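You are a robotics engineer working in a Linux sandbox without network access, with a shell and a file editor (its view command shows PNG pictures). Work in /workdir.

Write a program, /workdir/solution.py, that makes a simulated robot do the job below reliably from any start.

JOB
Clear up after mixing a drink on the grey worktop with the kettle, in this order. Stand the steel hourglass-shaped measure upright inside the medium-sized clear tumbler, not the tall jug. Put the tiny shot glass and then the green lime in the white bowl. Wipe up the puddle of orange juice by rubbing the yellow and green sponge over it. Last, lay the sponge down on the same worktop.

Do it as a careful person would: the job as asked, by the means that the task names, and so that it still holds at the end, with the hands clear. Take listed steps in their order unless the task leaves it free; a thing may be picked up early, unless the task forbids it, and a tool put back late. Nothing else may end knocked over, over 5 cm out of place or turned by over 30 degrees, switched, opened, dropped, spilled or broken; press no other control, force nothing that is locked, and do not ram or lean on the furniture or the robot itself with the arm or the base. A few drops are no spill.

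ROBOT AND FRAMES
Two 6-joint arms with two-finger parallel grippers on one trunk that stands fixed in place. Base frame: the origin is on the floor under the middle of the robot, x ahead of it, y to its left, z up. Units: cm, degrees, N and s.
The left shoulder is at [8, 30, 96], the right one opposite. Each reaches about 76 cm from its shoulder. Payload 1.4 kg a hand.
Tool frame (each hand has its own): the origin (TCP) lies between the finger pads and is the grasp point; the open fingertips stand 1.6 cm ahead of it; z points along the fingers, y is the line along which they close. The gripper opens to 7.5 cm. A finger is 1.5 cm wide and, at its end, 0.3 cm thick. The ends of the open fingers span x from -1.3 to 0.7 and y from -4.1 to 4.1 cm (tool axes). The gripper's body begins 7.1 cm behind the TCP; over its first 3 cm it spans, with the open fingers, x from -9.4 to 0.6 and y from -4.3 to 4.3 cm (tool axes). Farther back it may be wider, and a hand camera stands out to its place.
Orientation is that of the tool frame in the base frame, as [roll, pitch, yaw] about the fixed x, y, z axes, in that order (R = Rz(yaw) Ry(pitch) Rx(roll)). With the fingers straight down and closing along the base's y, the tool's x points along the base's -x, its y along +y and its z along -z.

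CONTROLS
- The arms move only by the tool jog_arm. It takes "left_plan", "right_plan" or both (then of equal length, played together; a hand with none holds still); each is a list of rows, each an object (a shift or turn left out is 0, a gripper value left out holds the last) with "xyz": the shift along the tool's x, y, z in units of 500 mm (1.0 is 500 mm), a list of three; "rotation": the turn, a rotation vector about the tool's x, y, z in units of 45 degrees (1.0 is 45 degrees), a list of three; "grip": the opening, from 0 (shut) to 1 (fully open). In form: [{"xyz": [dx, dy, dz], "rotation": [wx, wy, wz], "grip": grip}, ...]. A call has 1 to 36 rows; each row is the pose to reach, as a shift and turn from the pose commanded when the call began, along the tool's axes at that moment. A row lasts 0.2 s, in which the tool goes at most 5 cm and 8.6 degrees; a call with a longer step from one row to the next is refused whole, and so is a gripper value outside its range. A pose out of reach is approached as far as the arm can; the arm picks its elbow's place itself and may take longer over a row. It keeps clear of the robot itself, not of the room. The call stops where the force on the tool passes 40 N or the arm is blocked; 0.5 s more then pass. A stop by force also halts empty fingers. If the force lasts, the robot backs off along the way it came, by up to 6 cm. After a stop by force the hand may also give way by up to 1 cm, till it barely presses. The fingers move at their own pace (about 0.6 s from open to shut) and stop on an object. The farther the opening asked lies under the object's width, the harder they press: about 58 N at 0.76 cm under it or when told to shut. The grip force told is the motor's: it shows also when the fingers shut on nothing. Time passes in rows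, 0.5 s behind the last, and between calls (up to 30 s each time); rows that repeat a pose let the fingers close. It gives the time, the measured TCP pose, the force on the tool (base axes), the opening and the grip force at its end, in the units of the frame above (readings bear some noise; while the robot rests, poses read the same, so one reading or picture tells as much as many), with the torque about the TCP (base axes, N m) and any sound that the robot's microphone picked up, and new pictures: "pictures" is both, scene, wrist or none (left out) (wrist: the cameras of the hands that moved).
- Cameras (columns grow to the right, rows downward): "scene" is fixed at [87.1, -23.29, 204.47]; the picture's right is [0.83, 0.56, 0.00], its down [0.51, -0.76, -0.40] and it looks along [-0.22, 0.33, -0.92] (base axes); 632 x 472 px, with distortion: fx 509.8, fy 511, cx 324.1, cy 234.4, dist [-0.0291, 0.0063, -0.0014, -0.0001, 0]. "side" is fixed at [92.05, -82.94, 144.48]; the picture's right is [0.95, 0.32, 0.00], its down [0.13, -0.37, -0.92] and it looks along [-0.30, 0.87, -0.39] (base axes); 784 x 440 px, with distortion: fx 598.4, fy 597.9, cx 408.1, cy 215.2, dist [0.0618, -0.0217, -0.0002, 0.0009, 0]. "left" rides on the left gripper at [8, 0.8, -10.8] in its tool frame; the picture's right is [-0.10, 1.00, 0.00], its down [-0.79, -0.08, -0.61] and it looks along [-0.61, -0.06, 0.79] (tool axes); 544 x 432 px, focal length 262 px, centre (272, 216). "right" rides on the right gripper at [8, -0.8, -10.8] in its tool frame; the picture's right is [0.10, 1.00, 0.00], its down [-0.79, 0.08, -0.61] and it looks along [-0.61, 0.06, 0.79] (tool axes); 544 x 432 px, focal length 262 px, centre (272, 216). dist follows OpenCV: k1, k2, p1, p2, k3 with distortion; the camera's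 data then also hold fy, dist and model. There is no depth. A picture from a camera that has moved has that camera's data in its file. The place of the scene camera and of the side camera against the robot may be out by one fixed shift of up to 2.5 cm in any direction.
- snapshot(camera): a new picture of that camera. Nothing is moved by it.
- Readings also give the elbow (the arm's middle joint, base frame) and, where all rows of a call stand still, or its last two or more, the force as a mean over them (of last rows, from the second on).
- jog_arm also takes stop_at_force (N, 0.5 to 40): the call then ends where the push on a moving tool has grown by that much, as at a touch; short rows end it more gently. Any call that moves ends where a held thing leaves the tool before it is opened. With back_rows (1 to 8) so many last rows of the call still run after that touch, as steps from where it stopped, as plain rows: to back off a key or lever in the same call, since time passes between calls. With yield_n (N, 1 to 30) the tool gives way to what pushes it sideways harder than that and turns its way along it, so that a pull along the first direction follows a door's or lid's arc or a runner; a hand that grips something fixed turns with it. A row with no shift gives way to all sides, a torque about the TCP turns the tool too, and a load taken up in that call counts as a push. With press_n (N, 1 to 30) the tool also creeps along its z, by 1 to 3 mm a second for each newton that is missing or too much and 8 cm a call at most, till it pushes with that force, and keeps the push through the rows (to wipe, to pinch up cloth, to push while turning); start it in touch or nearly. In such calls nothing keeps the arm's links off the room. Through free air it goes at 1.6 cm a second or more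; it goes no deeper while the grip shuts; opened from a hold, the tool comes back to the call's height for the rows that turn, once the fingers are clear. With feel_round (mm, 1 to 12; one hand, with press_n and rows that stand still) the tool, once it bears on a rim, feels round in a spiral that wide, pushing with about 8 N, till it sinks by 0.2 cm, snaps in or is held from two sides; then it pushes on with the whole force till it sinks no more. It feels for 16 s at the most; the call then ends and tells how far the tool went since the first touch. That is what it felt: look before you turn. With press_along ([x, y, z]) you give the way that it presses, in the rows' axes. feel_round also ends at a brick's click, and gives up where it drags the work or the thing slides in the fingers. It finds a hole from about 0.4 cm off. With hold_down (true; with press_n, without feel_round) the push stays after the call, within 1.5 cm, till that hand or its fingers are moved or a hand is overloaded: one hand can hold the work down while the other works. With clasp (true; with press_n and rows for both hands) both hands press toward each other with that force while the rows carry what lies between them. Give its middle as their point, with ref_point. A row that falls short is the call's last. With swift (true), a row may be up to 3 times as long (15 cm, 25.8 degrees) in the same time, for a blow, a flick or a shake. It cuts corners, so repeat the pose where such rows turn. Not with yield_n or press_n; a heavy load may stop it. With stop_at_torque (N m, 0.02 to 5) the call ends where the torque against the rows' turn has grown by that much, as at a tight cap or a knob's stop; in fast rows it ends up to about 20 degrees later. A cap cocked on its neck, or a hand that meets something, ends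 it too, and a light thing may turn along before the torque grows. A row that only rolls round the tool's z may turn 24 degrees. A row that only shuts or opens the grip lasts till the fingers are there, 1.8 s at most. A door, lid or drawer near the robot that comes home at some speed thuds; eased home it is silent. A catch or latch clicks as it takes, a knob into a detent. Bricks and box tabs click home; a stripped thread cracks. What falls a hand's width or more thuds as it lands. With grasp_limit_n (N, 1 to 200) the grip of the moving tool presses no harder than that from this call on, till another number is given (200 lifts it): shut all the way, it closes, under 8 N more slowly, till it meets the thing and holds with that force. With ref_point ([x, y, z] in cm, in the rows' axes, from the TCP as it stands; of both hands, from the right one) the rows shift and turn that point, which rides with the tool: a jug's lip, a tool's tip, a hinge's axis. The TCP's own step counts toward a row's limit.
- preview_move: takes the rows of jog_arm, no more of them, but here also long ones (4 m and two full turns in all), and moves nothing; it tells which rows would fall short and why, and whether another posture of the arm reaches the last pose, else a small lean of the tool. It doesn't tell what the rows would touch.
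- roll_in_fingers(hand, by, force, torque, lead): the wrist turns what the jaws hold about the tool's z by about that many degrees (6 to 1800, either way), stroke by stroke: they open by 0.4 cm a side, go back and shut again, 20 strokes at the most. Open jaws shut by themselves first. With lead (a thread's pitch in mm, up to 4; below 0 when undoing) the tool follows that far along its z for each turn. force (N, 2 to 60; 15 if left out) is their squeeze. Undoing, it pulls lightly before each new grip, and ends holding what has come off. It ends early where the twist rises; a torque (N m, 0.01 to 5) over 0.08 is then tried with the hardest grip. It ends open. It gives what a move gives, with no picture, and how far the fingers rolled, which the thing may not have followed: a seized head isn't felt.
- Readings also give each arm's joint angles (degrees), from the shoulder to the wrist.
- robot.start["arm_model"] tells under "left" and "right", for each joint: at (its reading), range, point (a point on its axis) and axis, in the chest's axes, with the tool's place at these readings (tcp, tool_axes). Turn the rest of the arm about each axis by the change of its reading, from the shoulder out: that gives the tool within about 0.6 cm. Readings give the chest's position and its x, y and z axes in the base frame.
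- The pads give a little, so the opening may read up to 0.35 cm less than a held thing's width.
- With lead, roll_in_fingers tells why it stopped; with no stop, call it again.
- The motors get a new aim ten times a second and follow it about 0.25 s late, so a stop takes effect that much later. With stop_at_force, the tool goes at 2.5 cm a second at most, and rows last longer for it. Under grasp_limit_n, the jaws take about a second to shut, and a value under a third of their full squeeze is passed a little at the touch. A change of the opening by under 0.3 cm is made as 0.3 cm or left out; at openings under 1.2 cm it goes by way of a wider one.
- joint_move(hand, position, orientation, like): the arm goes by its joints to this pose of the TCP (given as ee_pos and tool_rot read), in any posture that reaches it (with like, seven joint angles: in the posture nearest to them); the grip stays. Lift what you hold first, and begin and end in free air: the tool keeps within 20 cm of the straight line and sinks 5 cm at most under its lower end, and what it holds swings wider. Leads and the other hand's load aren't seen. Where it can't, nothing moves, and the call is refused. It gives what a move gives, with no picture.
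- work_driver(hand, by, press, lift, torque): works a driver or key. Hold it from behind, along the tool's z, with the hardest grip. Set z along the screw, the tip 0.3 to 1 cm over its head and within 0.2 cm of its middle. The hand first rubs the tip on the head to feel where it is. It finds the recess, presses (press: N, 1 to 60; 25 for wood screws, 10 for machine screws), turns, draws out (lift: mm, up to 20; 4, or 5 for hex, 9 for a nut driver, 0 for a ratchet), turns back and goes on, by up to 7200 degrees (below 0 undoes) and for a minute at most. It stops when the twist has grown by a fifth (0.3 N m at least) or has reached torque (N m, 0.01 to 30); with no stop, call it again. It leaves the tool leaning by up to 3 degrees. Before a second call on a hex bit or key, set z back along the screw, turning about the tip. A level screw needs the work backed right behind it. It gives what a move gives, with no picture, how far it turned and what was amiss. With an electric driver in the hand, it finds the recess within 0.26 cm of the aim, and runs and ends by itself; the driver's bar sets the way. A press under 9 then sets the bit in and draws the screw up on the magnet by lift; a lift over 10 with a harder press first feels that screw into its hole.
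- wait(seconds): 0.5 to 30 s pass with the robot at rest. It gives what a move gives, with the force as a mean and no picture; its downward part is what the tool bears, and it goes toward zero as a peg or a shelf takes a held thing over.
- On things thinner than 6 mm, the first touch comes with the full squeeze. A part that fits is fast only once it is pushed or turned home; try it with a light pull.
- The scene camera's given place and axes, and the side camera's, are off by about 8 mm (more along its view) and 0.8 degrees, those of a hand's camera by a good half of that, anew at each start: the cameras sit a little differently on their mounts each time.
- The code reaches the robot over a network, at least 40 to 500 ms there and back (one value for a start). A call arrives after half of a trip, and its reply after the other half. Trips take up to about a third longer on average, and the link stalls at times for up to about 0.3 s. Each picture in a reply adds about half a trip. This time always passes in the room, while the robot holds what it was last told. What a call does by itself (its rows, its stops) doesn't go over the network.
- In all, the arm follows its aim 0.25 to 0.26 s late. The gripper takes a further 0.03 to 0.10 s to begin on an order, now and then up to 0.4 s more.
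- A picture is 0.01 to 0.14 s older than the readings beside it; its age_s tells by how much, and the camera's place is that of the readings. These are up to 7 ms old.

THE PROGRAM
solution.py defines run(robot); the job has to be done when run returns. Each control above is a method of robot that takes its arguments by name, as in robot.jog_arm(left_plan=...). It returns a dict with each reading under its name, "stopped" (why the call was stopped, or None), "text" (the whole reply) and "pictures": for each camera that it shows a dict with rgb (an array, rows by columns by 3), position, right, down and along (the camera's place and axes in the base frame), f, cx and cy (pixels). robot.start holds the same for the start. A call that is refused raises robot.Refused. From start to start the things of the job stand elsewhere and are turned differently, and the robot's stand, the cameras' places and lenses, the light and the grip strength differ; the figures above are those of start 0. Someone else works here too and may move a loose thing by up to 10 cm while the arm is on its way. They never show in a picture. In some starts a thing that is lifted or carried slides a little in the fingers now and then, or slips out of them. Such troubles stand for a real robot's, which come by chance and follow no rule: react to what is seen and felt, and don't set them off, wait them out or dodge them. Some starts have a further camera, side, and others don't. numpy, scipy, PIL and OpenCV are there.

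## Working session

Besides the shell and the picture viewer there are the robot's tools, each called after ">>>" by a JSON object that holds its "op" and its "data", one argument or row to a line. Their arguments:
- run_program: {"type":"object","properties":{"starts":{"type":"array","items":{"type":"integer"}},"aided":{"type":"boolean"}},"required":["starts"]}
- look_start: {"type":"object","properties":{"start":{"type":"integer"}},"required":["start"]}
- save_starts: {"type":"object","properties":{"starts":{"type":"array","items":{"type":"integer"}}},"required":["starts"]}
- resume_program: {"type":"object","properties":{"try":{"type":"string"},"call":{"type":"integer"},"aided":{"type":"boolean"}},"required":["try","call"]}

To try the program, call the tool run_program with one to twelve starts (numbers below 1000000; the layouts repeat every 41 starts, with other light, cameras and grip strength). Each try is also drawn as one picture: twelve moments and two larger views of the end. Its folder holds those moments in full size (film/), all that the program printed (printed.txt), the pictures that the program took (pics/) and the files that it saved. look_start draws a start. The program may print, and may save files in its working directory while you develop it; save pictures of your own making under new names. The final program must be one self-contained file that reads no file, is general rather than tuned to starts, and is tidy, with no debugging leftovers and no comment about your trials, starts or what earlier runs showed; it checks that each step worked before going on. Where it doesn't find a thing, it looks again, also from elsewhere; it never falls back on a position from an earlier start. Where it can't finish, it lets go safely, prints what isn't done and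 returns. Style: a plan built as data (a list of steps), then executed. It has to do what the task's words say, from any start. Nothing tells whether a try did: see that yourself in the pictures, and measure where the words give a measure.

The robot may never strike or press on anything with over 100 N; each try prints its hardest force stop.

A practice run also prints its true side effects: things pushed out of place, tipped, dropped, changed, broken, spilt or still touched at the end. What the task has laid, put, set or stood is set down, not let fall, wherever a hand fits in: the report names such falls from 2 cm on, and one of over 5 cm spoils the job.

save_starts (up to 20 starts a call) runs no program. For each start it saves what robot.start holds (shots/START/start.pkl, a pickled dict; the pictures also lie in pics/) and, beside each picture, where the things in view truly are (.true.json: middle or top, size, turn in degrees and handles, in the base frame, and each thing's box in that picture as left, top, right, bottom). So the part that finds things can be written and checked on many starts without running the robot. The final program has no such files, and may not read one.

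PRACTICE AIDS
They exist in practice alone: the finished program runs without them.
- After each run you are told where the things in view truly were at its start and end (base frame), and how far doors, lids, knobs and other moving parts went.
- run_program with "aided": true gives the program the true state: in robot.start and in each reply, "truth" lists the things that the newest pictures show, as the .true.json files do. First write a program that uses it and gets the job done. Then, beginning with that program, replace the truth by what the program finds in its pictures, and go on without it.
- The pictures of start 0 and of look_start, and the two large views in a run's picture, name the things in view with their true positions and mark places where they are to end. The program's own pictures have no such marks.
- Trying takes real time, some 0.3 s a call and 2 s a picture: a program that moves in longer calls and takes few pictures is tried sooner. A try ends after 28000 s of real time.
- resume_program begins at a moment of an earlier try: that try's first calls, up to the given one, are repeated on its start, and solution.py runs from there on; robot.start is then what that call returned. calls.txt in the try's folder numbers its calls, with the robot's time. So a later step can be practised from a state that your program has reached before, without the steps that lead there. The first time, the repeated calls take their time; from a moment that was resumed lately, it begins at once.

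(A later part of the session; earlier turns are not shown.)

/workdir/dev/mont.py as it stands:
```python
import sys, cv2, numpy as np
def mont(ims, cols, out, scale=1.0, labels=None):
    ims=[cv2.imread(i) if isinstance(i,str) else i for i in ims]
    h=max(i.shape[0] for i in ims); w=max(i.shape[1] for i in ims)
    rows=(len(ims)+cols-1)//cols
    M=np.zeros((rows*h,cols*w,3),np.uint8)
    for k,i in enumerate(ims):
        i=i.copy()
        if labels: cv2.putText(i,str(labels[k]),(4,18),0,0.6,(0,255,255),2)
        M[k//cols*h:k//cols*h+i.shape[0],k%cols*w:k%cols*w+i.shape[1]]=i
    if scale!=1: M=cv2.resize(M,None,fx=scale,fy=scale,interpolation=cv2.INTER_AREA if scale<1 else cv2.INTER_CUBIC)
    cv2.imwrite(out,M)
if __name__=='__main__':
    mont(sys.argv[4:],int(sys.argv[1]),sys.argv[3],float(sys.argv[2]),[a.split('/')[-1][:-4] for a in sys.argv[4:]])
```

```bash
cd /workdir; cut -c1-175 runs/013_start12/log.txt | sed -n '28,200p'
```

```text
 23 t63 l to [44.3 18.6 105.0] L39 err [-0.5 -1.1 -3.3] mm [0.0 0.5 -0.2] F [-1.2 0.6 -2.7] gap 4.0 
  #10 left mea68 pud71 lim67 bow84 tum72 sho62  J[1.7 0.2 -3.1 0.0 0.3 -0.2] held [4.8 0.1 6.0][-37.0 0.1 -43.7]
== set_down  
 25 t68 l to [55.3 19.3 109.3] L41 err [-2.1 -1.0 2.9] mm [-0.0 -0.3 0.1] F [-5.4 1.3 -4.1] gap 4.0 
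  #11 left mea72 wor75 sho70 tum89  J[1.8 0.3 -3.0 0.0 0.3 -0.2] held [4.8 0.1 6.1][-36.9 0.1 -43.8]
 27 t71 l to [55.3 19.4 109.3] L40 err [-1.4 -1.5 1.2] mm [0.1 -0.1 0.2] F [-1.2 -0.3 -0.7] gap 4.0 
  #12 left mea65 wor76 sho70 tum89  J[1.9 0.3 -3.0 0.0 0.3 -0.2] held [4.8 0.1 6.1][-36.8 0.1 -43.9]
 29 t76 l to [55.2 19.4 104.8] L39 err [1.9 2.8 -7.2] mm [0.1 1.0 -0.3] F [5.0 -1.0 2.7] gap 4.0 
 30 t77 l to [55.2 19.4 103.3] L40 err [1.2 0.7 -1.9] mm [-0.1 -0.1 -0.4] F [5.9 -1.4 2.7] gap 4.0 
  #13 left mea61 sho68 tum76  J[1.8 0.3 -3.0 -0.0 0.3 -0.2] held [5.1 0.1 5.9][-37.3 0.1 -43.5]
 32 t80 l to [55.6 19.3 101.8] L41 err [1.0 -1.1 -0.3] mm [-0.4 -0.2 -0.1] F [9.0 -1.2 3.0] gap 4.0 
 33 t82 l to [55.6 19.3 100.3] L40 err [-0.4 -0.5 0.3] mm [0.0 0.4 -0.1] F [5.3 -0.8 1.2] gap 4.0 
 34 grip  {'grip': 0.6666666666666666} gaps 4.99 7.48 0.0 0.0 
 35 t86 l to [53.7 19.7 106.6] L41 err [0.8 -0.5 2.8] mm [-0.1 -0.5 -0.0] F [1.3 0.6 -2.7] gap 4.99 
  #14 left bow90 wor76 mea62 tum81 sho73  J[1.8 0.3 -3.0 -0.1 0.3 -0.3] mea>[55.5 19.4 92.5]
== survey
 37 t92 l to [27.6 30.3 110.5] L47 err [-3.3 0.1 4.6] mm [0.2 -0.7 0.3] F [0.9 -1.3 3.1] gap 4.99 
  #15 scene pud72 wor84 lim76 spo75 bow82 mea87 tum91 sho80 
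== take shot glass 
 39 t98 r to [59.7 1.2 101.2] L56 err [5.2 -3.4 1.5] mm [0.6 -0.5 -0.6] F [-2.4 -2.9 -0.5] gap 6.79 
  #16 right wor67 mea39 tum-2 sho75  J[10.0 -2.0 -1.8 -0.4 -0.4 0.2]
 41 t102 r to [60.8 2.1 98.4] L55 err [0.4 -2.4 0.6] mm [0.5 -0.1 -0.3] F [-10.1 -7.5 -2.7] gap 6.79 
  #17 right wor38 mea38 tum12 sho77  J[9.6 -2.1 -1.8 -0.4 -0.5 0.2]
 43 t105 r to [61.8 2.9 95.5] L55 err [-1.0 -1.7 -1.6] mm [0.3 0.5 -0.1] F [-4.9 -3.4 -1.7] gap 6.79 
 44 t107 r to [61.8 2.9 95.5] L56 err [2.0 0.8 2.1] mm [0.7 -0.2 -0.1] F [-6.5 -3.5 -1.4] gap 6.79 
 45 t108 r to [61.8 2.9 95.5] L56 err [2.0 1.3 2.7] mm [0.7 -0.2 -0.0] F [-1.8 -2.0 0.2] gap 6.79 
 46 t109 r to [61.8 2.9 95.5] L54 err [-1.7 -0.9 -5.1] mm [0.0 0.9 -0.0] F [-4.0 -2.2 -0.9] gap 6.79 
 47 grip 35 {'grip': 0.0} gaps 4.99 4.47 0.2 30.2 
 48 t115 r to [59.8 1.5 100.8] L52 err [-6.0 -1.7 -19.4] mm [-1.2 2.9 0.2] F [-1.2 -0.3 -1.2] gap 4.47 stopped in row 8 (right hand): the arm was blocked; the commanded pose i
!! TROUBLE the right arm was stopped: stopped in row 8 (right hand): the arm was blocked; the commanded pose is now the measured one
== recover 
 49 t117 r to [59.2 1.3 99.4] L52 err [-0.5 -1.0 -0.3] mm [0.3 0.2 0.1] F [-4.7 -2.9 -2.9] gap 4.47 
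== make_way  
 50 t121 r to [42.0 19.3 98.0] L53 err [-0.1 0.0 -7.4] mm [-0.4 0.8 -0.1] F [3.4 6.2 1.1] gap 4.44 
== survey
  #18 scene pud73 wor85 lim75 spo75 bow82 mea88 tum90 
== set_down  
 52 t128 r to [58.7 -13.9 103.8] L54 err [-1.3 1.4 1.5] mm [1.1 -0.3 0.5] F [-4.7 -1.8 -3.7] gap 4.44 
  #19 right sho52 wor71 bow65  J[9.8 -2.1 -1.9 -0.5 -0.3 0.2] held [2.2 -0.1 3.0][-41.0 0.6 -40.0]
 54 t133 r to [58.3 -13.9 103.4] L46 err [0.6 -0.7 4.3] mm [0.4 -0.2 -0.2] F [-5.7 -1.9 -3.9] gap 4.44 
  #20 right sho55 wor70 bow66  J[10.0 -2.1 -1.9 -0.5 -0.3 0.3] held [1.2 -0.3 3.8][-40.0 0.6 -41.0]
 56 t136 r to [57.1 -13.8 99.6] L43 err [0.3 -0.9 -5.2] mm [0.0 0.8 -0.3] F [5.2 1.9 1.2] gap 4.38 
 57 t138 r to [57.1 -13.8 98.3] L43 err [-0.7 -0.6 -2.2] mm [0.2 0.8 -0.2] F [4.7 2.3 0.4] gap 4.38 
  #21 right sho66 bow64  J[10.0 -2.1 -1.9 -0.5 -0.3 0.3] held [1.1 -0.3 4.0][-40.0 0.6 -41.1]
 59 t141 r to [56.9 -13.7 97.0] L44 err [-0.4 0.1 -0.7] mm [0.3 -0.3 -0.0] F [6.5 2.0 0.3] gap 4.38 
 60 t142 r to [56.9 -13.7 95.7] L45 err [1.4 0.6 5.1] mm [0.6 -0.8 -0.1] F [-0.9 -0.2 0.2] gap 4.38 
 61 grip  {'grip': 0.72} gaps 4.99 5.39 0.0 0.1 
 62 t146 r to [55.0 -13.7 102.4] L46 err [2.6 -0.4 5.7] mm [0.5 -1.2 0.1] F [1.6 -0.2 -2.2] gap 5.39 
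  #22 right bow78 wor68 sho26  J[9.9 -2.2 -1.9 -0.5 -0.3 0.3] sho>[59.1 -13.9 92.1]
== survey
 64 t152 r to [27.9 -29.5 108.1] L38 err [-2.2 -1.0 -1.6] mm [0.2 -0.7 -0.1] F [1.1 2.4 2.6] gap 5.39 
  #23 scene pud73 wor84 lim76 spo75 bow82 mea88 tum91 sho84  sho>[56.6 -13.3 92.1]
== take lime 
 66 t163 r to [39.8 8.6 100.1] L38 err [-5.6 7.9 1.6] mm [0.3 -0.5 0.7] F [-0.6 -2.0 -1.1] gap 6.99 
  #24 right pud64 bow79 wor65 tum71 sho45 lim64  J[10.1 -2.1 -2.1 -0.3 -0.3 0.2]
 68 t166 r to [40.7 8.6 96.8] L36 err [1.1 -1.3 -1.2] mm [0.2 -0.1 0.0] F [-0.7 0.6 0.3] gap 6.99 
  #25 right pud65 bow75 wor57 sho75 lim61  J[10.0 -2.1 -2.1 -0.3 -0.3 0.2]
 70 t170 r to [41.5 8.5 93.6] L35 err [1.3 0.4 3.1] mm [0.9 0.3 0.1] F [-0.7 -0.6 1.3] gap 6.99 
 71 t171 r to [41.5 8.5 93.6] L34 err [0.0 -0.4 -0.6] mm [0.5 0.6 0.0] F [-0.8 -1.8 0.6] gap 6.99 
 72 grip 25 {'grip': 0.0} gaps 4.99 4.18 0.1 22.2 
 73 t177 r to [39.8 8.5 99.8] L35 err [0.9 -0.3 -9.3] mm [-0.2 1.5 -0.1] F [2.0 3.8 1.1] gap 4.12 
  #26 right lim61 pud63 bow78 tum75 sho50  J[10.1 -2.1 -2.2 -0.3 -0.4 0.2] held [1.4 -0.0 1.9][-31.4 0.5 -47.9]
== set_down  
 75 t184 r to [61.1 -14.9 102.6] L48 err [-1.7 1.6 0.8] mm [0.4 0.2 -0.1] F [2.8 1.6 2.2] gap 4.12 
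  #27 right lim54 wor76 sho79 bow77  J[10.2 -2.1 -2.1 -0.3 -0.2 0.2] held [1.3 -0.0 2.0][-31.1 0.5 -48.1]
 77 t187 r to [61.1 -14.7 102.6] L49 err [1.7 1.2 7.5] mm [0.8 -0.9 0.3] F [1.6 1.6 1.5] gap 4.12 
  #28 right lim55 wor76 sho76 bow78  J[10.2 -2.1 -2.1 -0.4 -0.1 0.2] held [1.3 -0.0 2.0][-30.8 0.5 -48.3]
 79 t191 r to [61.1 -14.7 99.3] L47 err [-1.3 0.3 -0.9] mm [0.2 0.1 -0.0] F [5.9 2.5 2.4] gap 4.12 
 80 t192 r to [61.1 -14.7 98.2] L48 err [0.1 -0.8 -0.3] mm [0.2 -0.2 -0.2] F [4.9 2.7 0.8] gap 4.12 
  #29 right lim24 sho66 bow-16  J[10.2 -2.1 -2.1 -0.4 -0.1 0.3] held [1.3 -0.0 2.0][-30.8 0.5 -48.3]
  #30 scene pud73 bow87 wor84 mea88 tum91 
 83 t197 r to [61.0 -14.7 97.1] L47 err [-1.2 -2.4 -2.2] mm [0.1 0.6 -0.3] F [5.6 1.4 0.9] gap 4.12 
 84 t198 r to [61.0 -14.7 97.1] L47 err [-1.6 -1.0 -1.6] mm [0.1 0.6 -0.2] F [8.0 2.8 1.2] gap 4.12 
 85 t200 r to [61.0 -14.7 97.1] L47 err [0.1 0.3 -0.8] mm [0.2 0.0 -0.1] F [3.2 0.1 -0.8] gap 4.12 
 86 t201 r to [61.0 -14.7 96.0] L47 err [0.0 0.1 -0.2] mm [0.2 0.0 -0.2] F [4.6 0.5 1.5] gap 4.12 
 87 grip  {'grip': 0.74} gaps 4.99 5.51 0.1 0.1 
 88 t205 r to [58.9 -14.2 102.1] L48 err [2.4 1.4 0.8] mm [0.3 -0.5 0.2] F [1.6 -0.4 -2.0] gap 5.51 
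  #31 right lim15 bow78 wor68 sho46  J[10.2 -2.1 -2.1 -0.3 -0.1 0.3] lim>[61.0 -14.7 93.6]
== survey
 90 t212 r to [28.0 -29.4 107.9] L38 err [-4.5 1.5 -1.8] mm [0.6 -0.4 0.3] F [0.5 1.7 2.1] gap 5.51 
  #32 scene pud73 wor83 lim62 spo75 bow81 mea88 tum91 sho81  wor>[36.9 45.8 91.0] tum>[55.8 19.5 91.0] mea>[56.0 19.5 92.5] lim>[60.4 -14.7 93.6]
== take sponge 
 92 t220 r to [43.0 -22.7 100.0] L25 err [7.1 0.6 0.1] mm [-0.4 -1.1 -0.1] F [-4.4 -0.4 -2.8] gap 7.51 
  #33 right pud73 bow80 spo67  J[10.0 -2.1 -2.0 -0.1 -0.2 0.4]
 94 t223 r to [43.2 -22.1 96.7] L24 err [-1.2 -2.1 -2.5] mm [-0.4 0.8 0.0] F [1.9 -1.0 2.9] gap 7.51 
 95 t224 r to [43.2 -22.1 96.7] L24 err [-1.4 -0.9 -3.4] mm [-0.4 0.8 -0.1] F [0.8 -1.3 0.5] gap 7.51 
 96 t226 r to [43.2 -22.1 96.7] L25 err [-1.2 0.8 -3.5] mm [0.2 0.6 0.0] F [-1.0 -0.6 -1.8] gap 7.51 
 97 t227 r to [43.2 -22.1 96.7] L25 err [-0.9 0.4 -2.1] mm [0.2 0.4 -0.1] F [2.0 0.2 -0.6] gap 7.51 
  #34 right pud73 bow83 spo60  J[10.0 -2.1 -2.0 -0.0 -0.3 0.4]
 99 t231 r to [43.5 -21.5 93.3] L26 err [1.8 1.4 7.8] mm [0.6 -1.3 0.4] F [1.6 -0.9 1.6] gap 7.51 
100 t232 r to [43.5 -21.5 93.3] L26 err [0.8 1.0 3.9] mm [0.3 -0.8 -0.0] F [-0.7 -1.9 1.3] gap 7.51 
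101 t233 r to [43.5 -21.5 93.3] L25 err [0.5 1.0 -0.9] mm [0.3 -0.1 -0.3] F [0.6 0.3 2.0] gap 7.51 
102 grip 12 {'grip': 0.0} gaps 4.99 4.21 0.1 7.7 
103 t240 r to [43.0 -22.5 99.9] L25 err [-3.8 -0.0 -0.1] mm [0.4 0.6 0.2] F [-0.1 -0.7 -2.7] gap 4.03 
  #35 right spo46 lim29 bow80 wor70 sho39  J[10.1 -2.1 -2.0 -0.0 -0.2 0.5] held [1.4 0.0 2.3][-24.1 -0.0 -52.0]
105 t249 r to [46.4 -5.5 96.6] L25 err [2.3 -0.2 3.6] mm [0.9 -0.4 0.2] F [-2.4 -1.4 0.8] gap 4.03 
  #36 right spo26  J[10.1 -2.1 -2.0 -0.0 -0.2 0.5] held [1.4 0.0 2.3][-24.1 -0.0 -52.0]
107 t252 r to [46.4 -5.5 95.1] L24 err [-0.3 -1.2 -2.6] mm [-0.0 0.6 0.2] F [5.0 4.3 2.8] gap 4.03 
108 t254 r to [46.4 -5.5 94.6] L24 err [-0.7 -1.2 -3.8] mm [0.2 0.4 -0.1] F [-2.1 -0.7 -1.8] gap 4.03 
109 t255 r to [46.4 -5.5 94.6] L24 err [-0.2 -0.1 -1.4] mm [0.4 0.2 -0.0] F [6.6 4.2 1.0] gap 4.03 
  #37 right spo27  J[10.1 -2.1 -2.0 -0.0 -0.2 0.5] held [1.4 0.0 2.3][-24.1 -0.0 -52.0]
111 t258 r to [46.4 -5.5 93.6] L25 err [1.7 1.1 3.5] mm [0.6 -0.2 -0.1] F [2.7 2.7 1.0] gap 4.03 
112 t259 r to [46.4 -5.5 93.6] L25 err [1.8 0.8 1.4] mm [0.7 -0.1 -0.1] F [5.0 3.7 2.6] gap 4.06 
114 t272 r to [46.4 -5.5 93.6] L27 err [13.6 10.4 -9.1] mm [3.0 -3.7 0.5] F [1.2 1.5 10.2] gap 3.92 
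115 t274 r to [47.7 -4.4 96.7] L24 err [-6.4 -5.0 -28.8] mm [-1.8 3.7 -0.3] F [-5.2 -3.5 -1.7] gap 3.89 
  #38 right spo26  J[10.1 -2.1 -2.0 -0.0 -0.2 0.5] held [1.4 0.0 2.3][-24.1 -0.0 -52.0]
== make_way  
117 t284 r to [44.1 -20.7 96.6] L23 err [-1.8 -3.0 -3.8] mm [-2.1 0.5 -0.1] F [4.5 1.3 1.6] gap 3.89 
  #39 scene JUICE seen 0.98 wet 0 
== survey
  #40 scene wor85 lim62 bow85 mea89 tum91 sho77 
== set_down  
120 t292 r to [44.4 -21.0 96.6] L24 err [-0.7 -1.6 -0.1] mm [-0.1 0.7 0.5] F [3.3 0.6 1.9] gap 3.89 
  #41 right spo33 tum33  J[10.1 -2.2 -2.0 -0.0 -0.2 0.5] held [1.4 0.0 2.3][-24.1 -0.0 -52.0]
122 t296 r to [44.4 -21.0 95.1] L25 err [-1.4 -0.2 -3.9] mm [0.0 0.2 0.1] F [2.6 -0.2 1.9] gap 3.89 
123 t297 r to [44.4 -21.0 94.6] L25 err [-0.3 -0.1 1.0] mm [0.1 -0.1 0.1] F [1.3 0.2 0.1] gap 3.89 
  #42 right spo33  J[10.1 -2.2 -2.0 -0.0 -0.2 0.5] held [1.4 0.0 2.3][-24.1 -0.0 -52.0]
125 t300 r to [44.4 -21.0 94.1] L25 err [1.0 0.4 3.1] mm [0.2 -0.4 -0.2] F [-0.2 0.0 1.5] gap 3.89 
126 t302 r to [44.4 -21.0 94.1] L25 err [-0.4 -0.1 -1.3] mm [0.2 -0.1 -0.2] F [-2.1 -0.2 1.0] gap 3.89 
127 t303 r to [44.4 -21.0 93.6] L25 err [1.4 -0.3 2.3] mm [0.3 -0.4 -0.3] F [-0.2 0.1 1.4] gap 3.89 
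128 grip  {'grip': 1.0} gaps 4.99 7.48 0.0 0.0 
129 t307 r to [43.2 -21.2 100.3] L25 err [1.4 2.4 2.2] mm [0.6 -0.0 0.0] F [0.7 -0.9 -2.0] gap 7.48 
  #43 right lim43 spo66 bow53 wor75 mea32 tum44 sho50  J[10.1 -2.1 -2.1 -0.1 -0.2 0.4] spo>[44.7 -20.8 91.0]
== survey
131 t312 r to [28.3 -29.3 108.1] L38 err [-6.9 5.2 6.4] mm [-1.9 -0.2 1.1] F [1.0 1.5 2.8] gap 7.48 
  #44 scene wor85 lim62 spo73 bow80 mea89 tum91 sho78 
```

View /workdir/runs/013_start2/film.png

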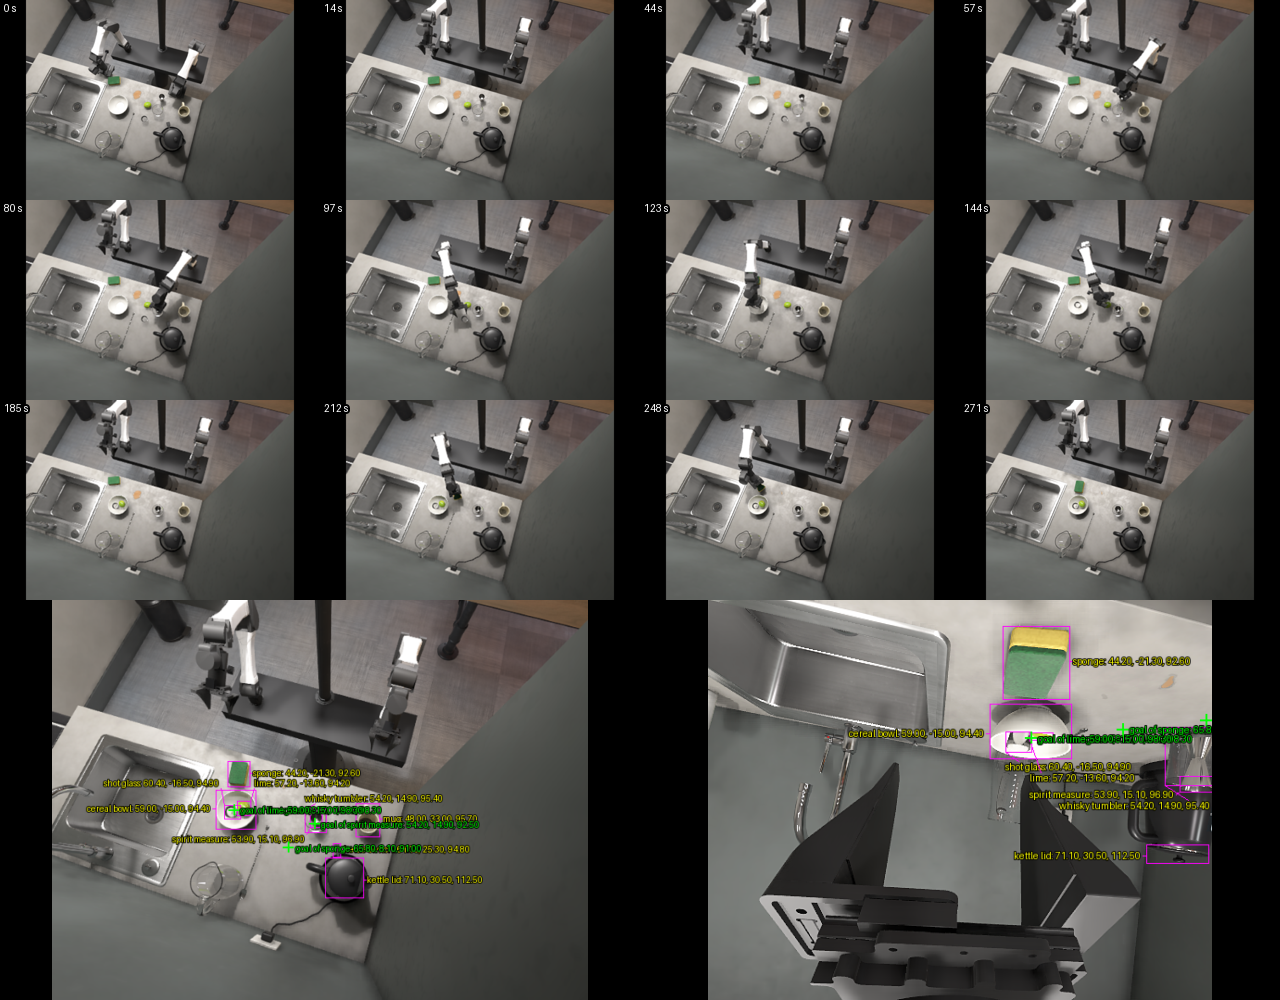

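```bash
cd /workdir && ls -l --time-style=full-iso runs/013_start2/ov runs/013_start12/ov | awk '{print $7,$9}' | sed -n '3,4p;40,50p;86,92p'; ls -l --time-style=full-iso runs/013_start2 runs/013_start12 | awk '{print $7,$9}'; cut -c1-175 runs/013_start2/log.txt | sed -n '/take lime/,/take sponge/p;/^11[0-9]/,/JUICE/p' | head -60
```

```text
18:37:57.969120521 001_scene.jpg
18:37:58.845092967 002_scene.jpg
18:52:41.818143396 038_right.jpg
18:53:29.112266581 039_scene.jpg
18:53:37.587206310 040_scene.jpg
18:54:15.852154671 041_right.jpg
18:54:38.566192457 042_right.jpg
18:55:11.050758577 043_right.jpg
18:55:20.348802075 044_scene.jpg
 
 
 
18:37:35.556534897 001_scene.jpg
18:46:19.038939632 037_right.jpg
18:47:07.533959416 038_right.jpg
18:47:58.248823367 039_right.jpg
18:48:40.232033025 040_right.jpg
18:50:44.546259183 041_right.jpg
18:51:12.988011966 042_scene.jpg
18:51:20.184502562 043_scene.jpg
 
 
00:00:00.000000000 calls.txt
18:55:50.668011966 film
00:00:00.000000000 film.png
18:55:20.356172854 log.txt
18:55:20.344011966 ov
18:55:19.922789183 pics
18:42:16.220011966 printed.txt
18:55:21.148011966 rec.pkl
18:36:57.422338549 solution.py
 
 
 
00:00:00.000000000 calls.txt
18:53:20.868011966 film
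00:00:00.000000000 film.png
18:52:48.655252594 log.txt
18:52:48.644011966 ov
18:52:48.220511839 pics
18:36:57.945895648 printed.txt
18:52:49.612011966 rec.pkl
18:36:57.258051758 solution.py
== take lime 
 61 t140 r to [51.4 3.8 99.8] L42 err [-1.0 4.4 3.9] mm [0.2 -0.9 -0.1] F [-6.1 -4.5 -1.8] gap 6.93 
  #27 right mea42 tum33 lim67  J[2.1 0.9 -2.9 0.0 0.3 -0.2]
 63 t144 r to [51.8 4.7 96.7] L41 err [-2.2 -0.9 -2.8] mm [-0.6 0.3 -0.1] F [-0.4 -0.7 2.1] gap 6.93 
 64 t145 r to [51.8 4.7 96.7] L41 err [-0.2 0.1 -5.6] mm [-0.6 0.5 -0.1] F [-3.9 -3.5 -1.7] gap 6.93 
 65 t146 r to [51.8 4.7 96.7] L41 err [0.7 0.3 -5.0] mm [-0.3 0.4 -0.1] F [-3.5 -1.9 -2.0] gap 6.93 
 66 t147 r to [51.8 4.7 96.7] L41 err [0.6 0.6 -7.0] mm [-0.2 0.4 -0.0] F [5.2 3.3 2.0] gap 6.93 
  #28 right mea65 tum71 lim57  J[2.1 1.1 -2.8 0.0 0.3 -0.2] P[0.1 0.0 -0.2 -0.6 0.2 0.1]
 68 t151 r to [52.2 5.7 93.6] L42 err [-0.8 0.9 7.1] mm [0.3 0.1 0.1] F [3.5 2.3 2.5] gap 6.93 
 69 t152 r to [52.2 5.7 93.6] L42 err [-0.6 0.4 1.7] mm [0.3 0.2 0.2] F [1.2 0.3 0.5] gap 6.93 
 70 grip 25 {'grip': 0.0} gaps 5.04 4.6 0.0 20.7 
 71 t157 r to [51.4 3.9 100.0] L41 err [0.2 -1.9 -3.5] mm [-0.5 0.2 -0.4] F [-4.5 -0.3 -5.0] gap 4.56 
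  #29 right lim43 mea39  J[2.2 1.0 -2.8 0.0 0.3 -0.1] held [1.8 0.4 2.1][-37.1 -8.9 -42.8]
== set_down  
 73 t163 r to [55.1 -15.6 103.1] L41 err [-1.1 -0.4 -0.9] mm [-0.2 0.2 0.1] F [1.7 0.6 0.3] gap 4.56 
  #30 right lim54 tum77 sho89 bow69  J[2.2 1.0 -2.9 0.0 0.4 -0.1] held [1.8 0.4 2.3][-35.8 -8.9 -43.8] sho>[59.2 -15.4 92.1]
 75 t167 r to [55.8 -12.4 103.2] L41 err [2.2 1.5 7.7] mm [0.6 -1.1 0.2] F [-5.1 -2.2 -3.3] gap 4.56 
  #31 right lim53 tum84 sho83 bow54  J[2.2 1.1 -2.9 0.0 0.4 -0.1] held [1.7 0.3 2.3][-35.1 -8.9 -44.4]
 77 t170 r to [55.8 -12.4 101.8] L38 err [-1.5 -1.3 -6.2] mm [-0.5 0.9 -0.1] F [6.4 1.3 2.0] gap 4.56 
 78 t172 r to [55.8 -12.4 101.4] L39 err [-0.7 -0.0 -1.1] mm [-0.2 0.3 -0.1] F [4.4 1.8 0.9] gap 4.56 
  #32 right lim50 mea45 tum64 sho76 bow51  J[2.2 1.1 -2.8 0.0 0.4 -0.1] held [1.7 0.4 2.3][-34.6 -8.9 -44.8]
 80 t174 r to [55.8 -12.4 100.9] L39 err [-0.0 -0.3 -0.6] mm [0.0 0.2 -0.0] F [4.3 1.7 1.0] gap 4.56 
 81 t176 r to [55.8 -12.4 100.4] L39 err [0.2 0.4 0.9] mm [0.0 0.2 0.1] F [5.1 1.9 2.3] gap 4.56 
 82 grip  {'grip': 0.74} gaps 5.04 5.54 0.1 0.0 
 83 t180 r to [54.0 -12.7 107.0] L42 err [2.0 0.6 8.7] mm [0.6 -1.7 0.0] F [-3.2 -1.2 -2.4] gap 5.54 
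  #33 right lim7 bow67 wor75 mea19 tum70 sho-11  J[2.1 1.1 -2.8 0.1 0.4 -0.1] lim>[55.9 -12.4 97.5]
== survey
 85 t185 r to [27.9 -29.9 110.7] L46 err [-2.1 0.2 -0.2] mm [-0.1 -0.4 0.2] F [0.8 1.7 2.4] gap 5.54 
  #34 scene pud74 wor76 lim66 spo73 bow25 mea58 tum81 sho66  sho>[60.2 -16.2 92.1] lim>[57.4 -11.8 97.5]
  #35 scene FIND ['bowl'] ->  
== take sponge 
111 t245 r to [43.7 -21.1 96.6] L27 err [-1.6 -6.3 -6.5] mm [-3.6 1.6 -0.2] F [2.8 1.2 -1.1] gap 3.76 
  #42 scene JUICE seen 0.98 wet 0 
114 t252 r to [43.7 -21.2 96.6] L30 err [-1.6 0.2 -2.5] mm [-0.3 0.8 0.9] F [3.4 0.3 0.1] gap 3.76 
  #44 right spo16 mea41 tum6 sho69  J[2.3 1.4 -2.7 -0.3 0.2 -0.0] P[0.0 0.2 0.1 -0.6 0.0 0.1] held [1.4 0.0 2.2][-29.1 0.1 -49.4]
116 t256 r to [43.7 -21.2 95.1] L30 err [-2.3 -0.7 -0.9] mm [-0.2 0.2 0.2] F [1.2 0.7 2.0] gap 3.76 
117 t257 r to [43.7 -21.2 94.6] L31 err [-0.6 -0.1 2.4] mm [-0.1 -0.1 0.2] F [-1.1 0.3 1.8] gap 3.76 
  #45 right spo19 mea39 tum55  J[2.2 1.4 -2.7 -0.3 0.2 0.0] held [1.4 0.0 2.2][-29.1 0.1 -49.4]
119 t259 r to [43.7 -21.2 94.1] L31 err [-0.2 -1.6 -0.7] mm [0.1 -0.1 -0.3] F [0.6 -0.7 1.7] gap 3.76 
120 t261 r to [43.7 -21.2 93.6] L31 err [0.3 -0.2 1.4] mm [-0.0 -0.3 -0.4] F [-2.3 -2.0 0.9] gap 3.78 
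121 grip  {'grip': 1.0} gaps 5.04 7.48 0.1 0.0 
122 t265 r to [42.3 -21.5 100.3] L31 err [5.0 4.6 1.6] mm [0.2 -0.2 0.2] F [0.0 -0.2 -1.3] gap 7.48 
  #46 right lim0 spo66 bow67 mea42 tum58 sho56  J[2.2 1.4 -2.8 -0.4 0.2 -0.1] spo>[44.0 -21.2 91.0]
== survey
124 t270 r to [27.5 -30.1 110.6] L48 err [5.2 8.4 16.7] mm [-2.3 -1.2 0.6] F [1.9 1.0 1.3] gap 7.48 
  #47 scene wor76 lim68 spo73 bow52 mea58 tum81 sho67 
```

```bash
cd /workdir && cut -c1-175 runs/013_start2/log.txt | sed -n '/take shot/,/take lime/p' | grep '#'; cd runs/013_start2/ov && python3 ../../../dev/mont.py 3 0.85 ../../../v/m.png 022* 024* 025* 030* 031* 033*
```

```text
  #18 right wor65 mea40 tum32 sho81  J[2.1 1.4 -3.0 -0.3 0.3 -0.2]
  #19 right wor56 mea50 tum61 sho61  J[2.0 1.3 -2.8 -0.3 0.3 -0.3] P[0.1 -0.0 0.0 0.7 -0.0 0.0]
  #20 right sho71 wor63 mea48 tum9  J[1.8 1.3 -2.5 -0.2 0.2 -0.4] P[-0.0 -0.0 -0.1 0.8 -0.0 -0.1] held [2.2 0.0 3.3][-41.3 -0.5 -39.7]
  #21 right sho52 wor73 bow78  J[2.0 1.2 -2.7 -0.4 0.3 -0.3] held [2.9 0.4 2.7][-41.1 -0.5 -40.0]
  #22 right sho47 wor74 bow78  J[2.1 1.2 -2.7 -0.4 0.3 -0.2] held [2.9 0.4 2.7][-41.0 -0.5 -40.0]
  #23 right sho76 bow62  J[2.1 1.2 -2.7 -0.5 0.3 -0.2] P[-0.1 -0.0 0.1 -0.1 0.5 0.0] held [2.9 0.4 2.7][-41.0 -0.5 -40.1]
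  #24 right bow75 wor77 sho74  J[2.0 1.1 -2.8 -0.0 0.4 -0.1] sho>[59.0 -15.5 92.1]
  #25 scene pud74 wor76 lim75 spo73 bow45 mea58 tum78 sho70  sho>[59.6 -14.8 92.1]
  #26 scene FIND ['bowl'] ->  
```

View /workdir/v/m.png

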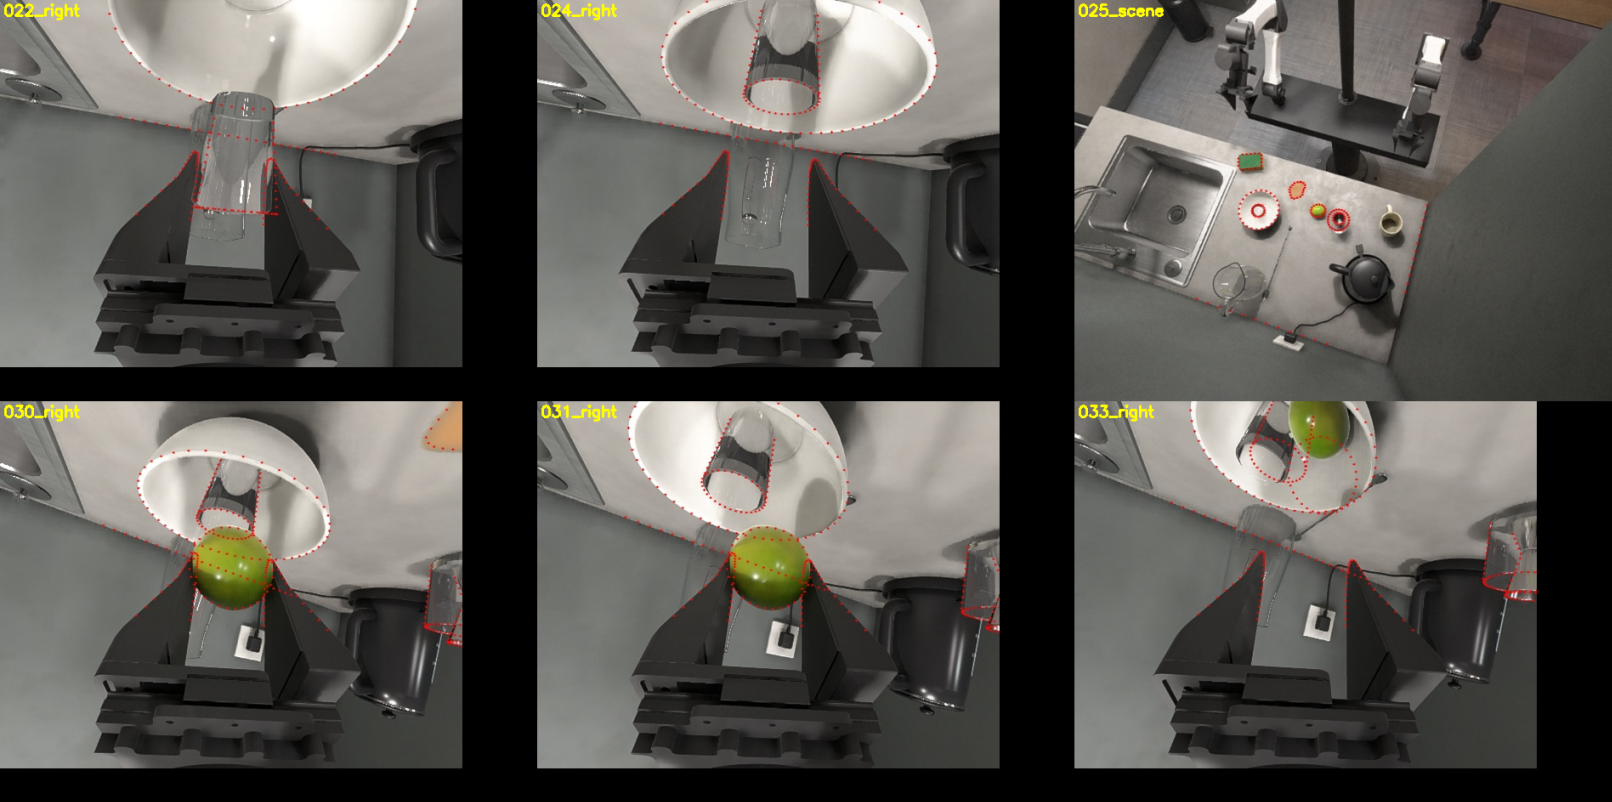

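```bash
cd /workdir && cat > dev/crop.py <<'EOF'
"""crop.py cols scale x0 y0 x1 y1 files..."""
import sys,cv2,numpy as np
cols,sc=int(sys.argv[1]),float(sys.argv[2]); x0,y0,x1,y1=map(int,sys.argv[3:7]); T=[]
for f in sys.argv[7:]:
    im=cv2.resize(cv2.imread(f)[y0:y1,x0:x1],None,fx=sc,fy=sc,interpolation=cv2.INTER_CUBIC); cv2.putText(im,'/'.join(f.split('/')[-3::2])[-26:],(2,14),0,.5,(0,255,255),1); T.append(im)
while len(T)%cols: T.append(0*T[0])
cv2.imwrite('/workdir/v/m.png',np.vstack([np.hstack(T[i:i+cols]) for i in range(0,len(T),cols)]))
EOF
python3 dev/crop.py 4 2.2 190 70 370 290 runs/013_start2/ov/02[0-3]* runs/013_start12/ov/{017,019,020,021}*
```

```text
(no output)
```

View /workdir/v/m.png

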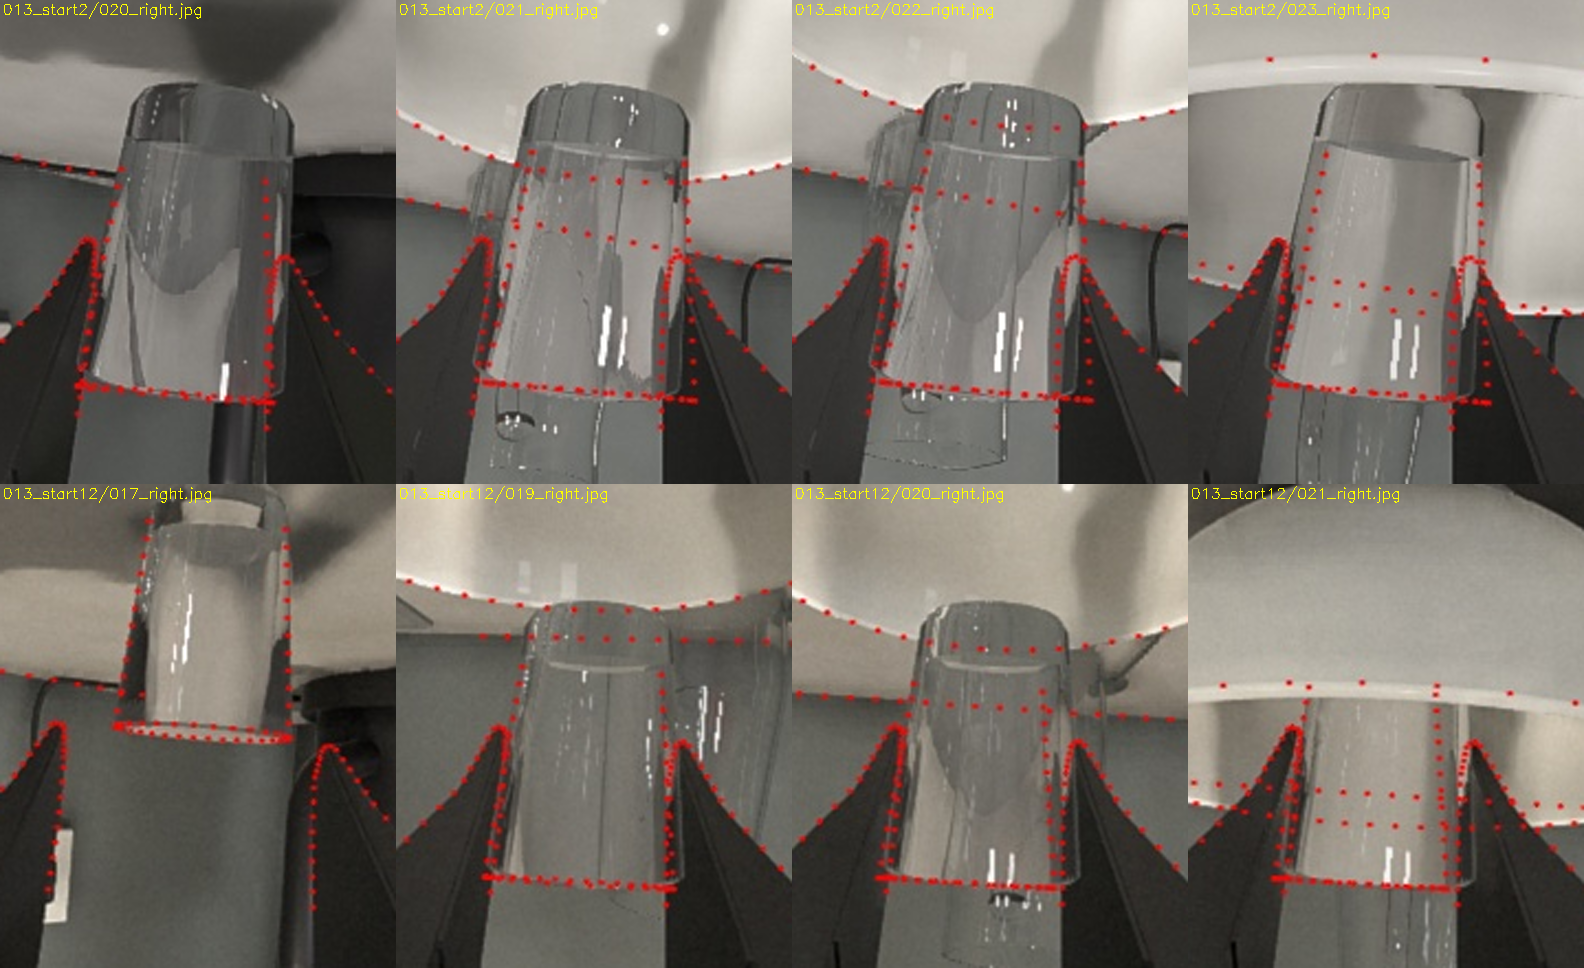

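```bash
cd /workdir && ls runs/013_start2/pics | tail -8; python3 dev/crop.py 4 3.6 200 170 310 270 runs/013_start2/ov/{034,042,047}* runs/013_start2/ov/001* runs/013_start12/ov/{032,039,044,001}*; cp v/m.png v/m1.png; python3 dev/mont.py 3 0.8 v/m2.png runs/013_start2/ov/{038,039,040,041}* runs/013_start12/ov/{037,038}*; grep -n "press_n" runs/013_start2/calls.txt | cut -c1-200; cut -c1-175 runs/013_start2/log.txt | sed -n '/^10[0-9]/p'
```

```text
143_right.json
143_right.png
146_right.json
146_right.png
152_right.json
152_right.png
154_scene.json
154_scene.png
100 t219 r to [45.7 -5.7 94.4] L30 err [-0.5 0.2 -2.7] mm [0.1 0.2 0.2] F [-1.1 -0.3 -0.5] gap 3.76 
101 t220 r to [45.7 -5.7 94.4] L30 err [-0.5 -0.1 -2.4] mm [-0.1 0.2 -0.0] F [-1.2 0.1 -2.3] gap 3.76 
103 t223 r to [45.7 -5.7 93.4] L31 err [1.3 0.6 7.3] mm [0.2 -0.7 -0.0] F [2.3 1.1 1.6] gap 3.76 
104 t224 r to [45.7 -5.7 93.4] L31 err [1.9 0.0 5.0] mm [0.2 -0.7 -0.1] F [4.6 3.0 2.7] gap 3.76 
105 t225 r to [45.7 -5.7 93.4] L31 err [1.4 0.6 3.3] mm [0.2 -0.7 -0.0] F [-2.0 -0.3 2.2] gap 3.76 
106 t226 r to [45.7 -5.7 93.4] L31 err [2.0 -0.3 3.1] mm [0.2 -0.7 -0.1] F [1.9 0.7 2.9] gap 3.76 
108 t238 r to [45.7 -5.7 93.4] L36 err [14.1 12.3 -10.1] mm [3.6 -4.9 -0.2] F [1.3 -0.5 10.3] gap 3.78 
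109 t240 r to [47.1 -4.5 96.4] L31 err [-12.3 -8.6 -28.3] mm [-3.0 4.6 -0.2] F [-3.7 -3.1 -0.4] gap 3.78 
```

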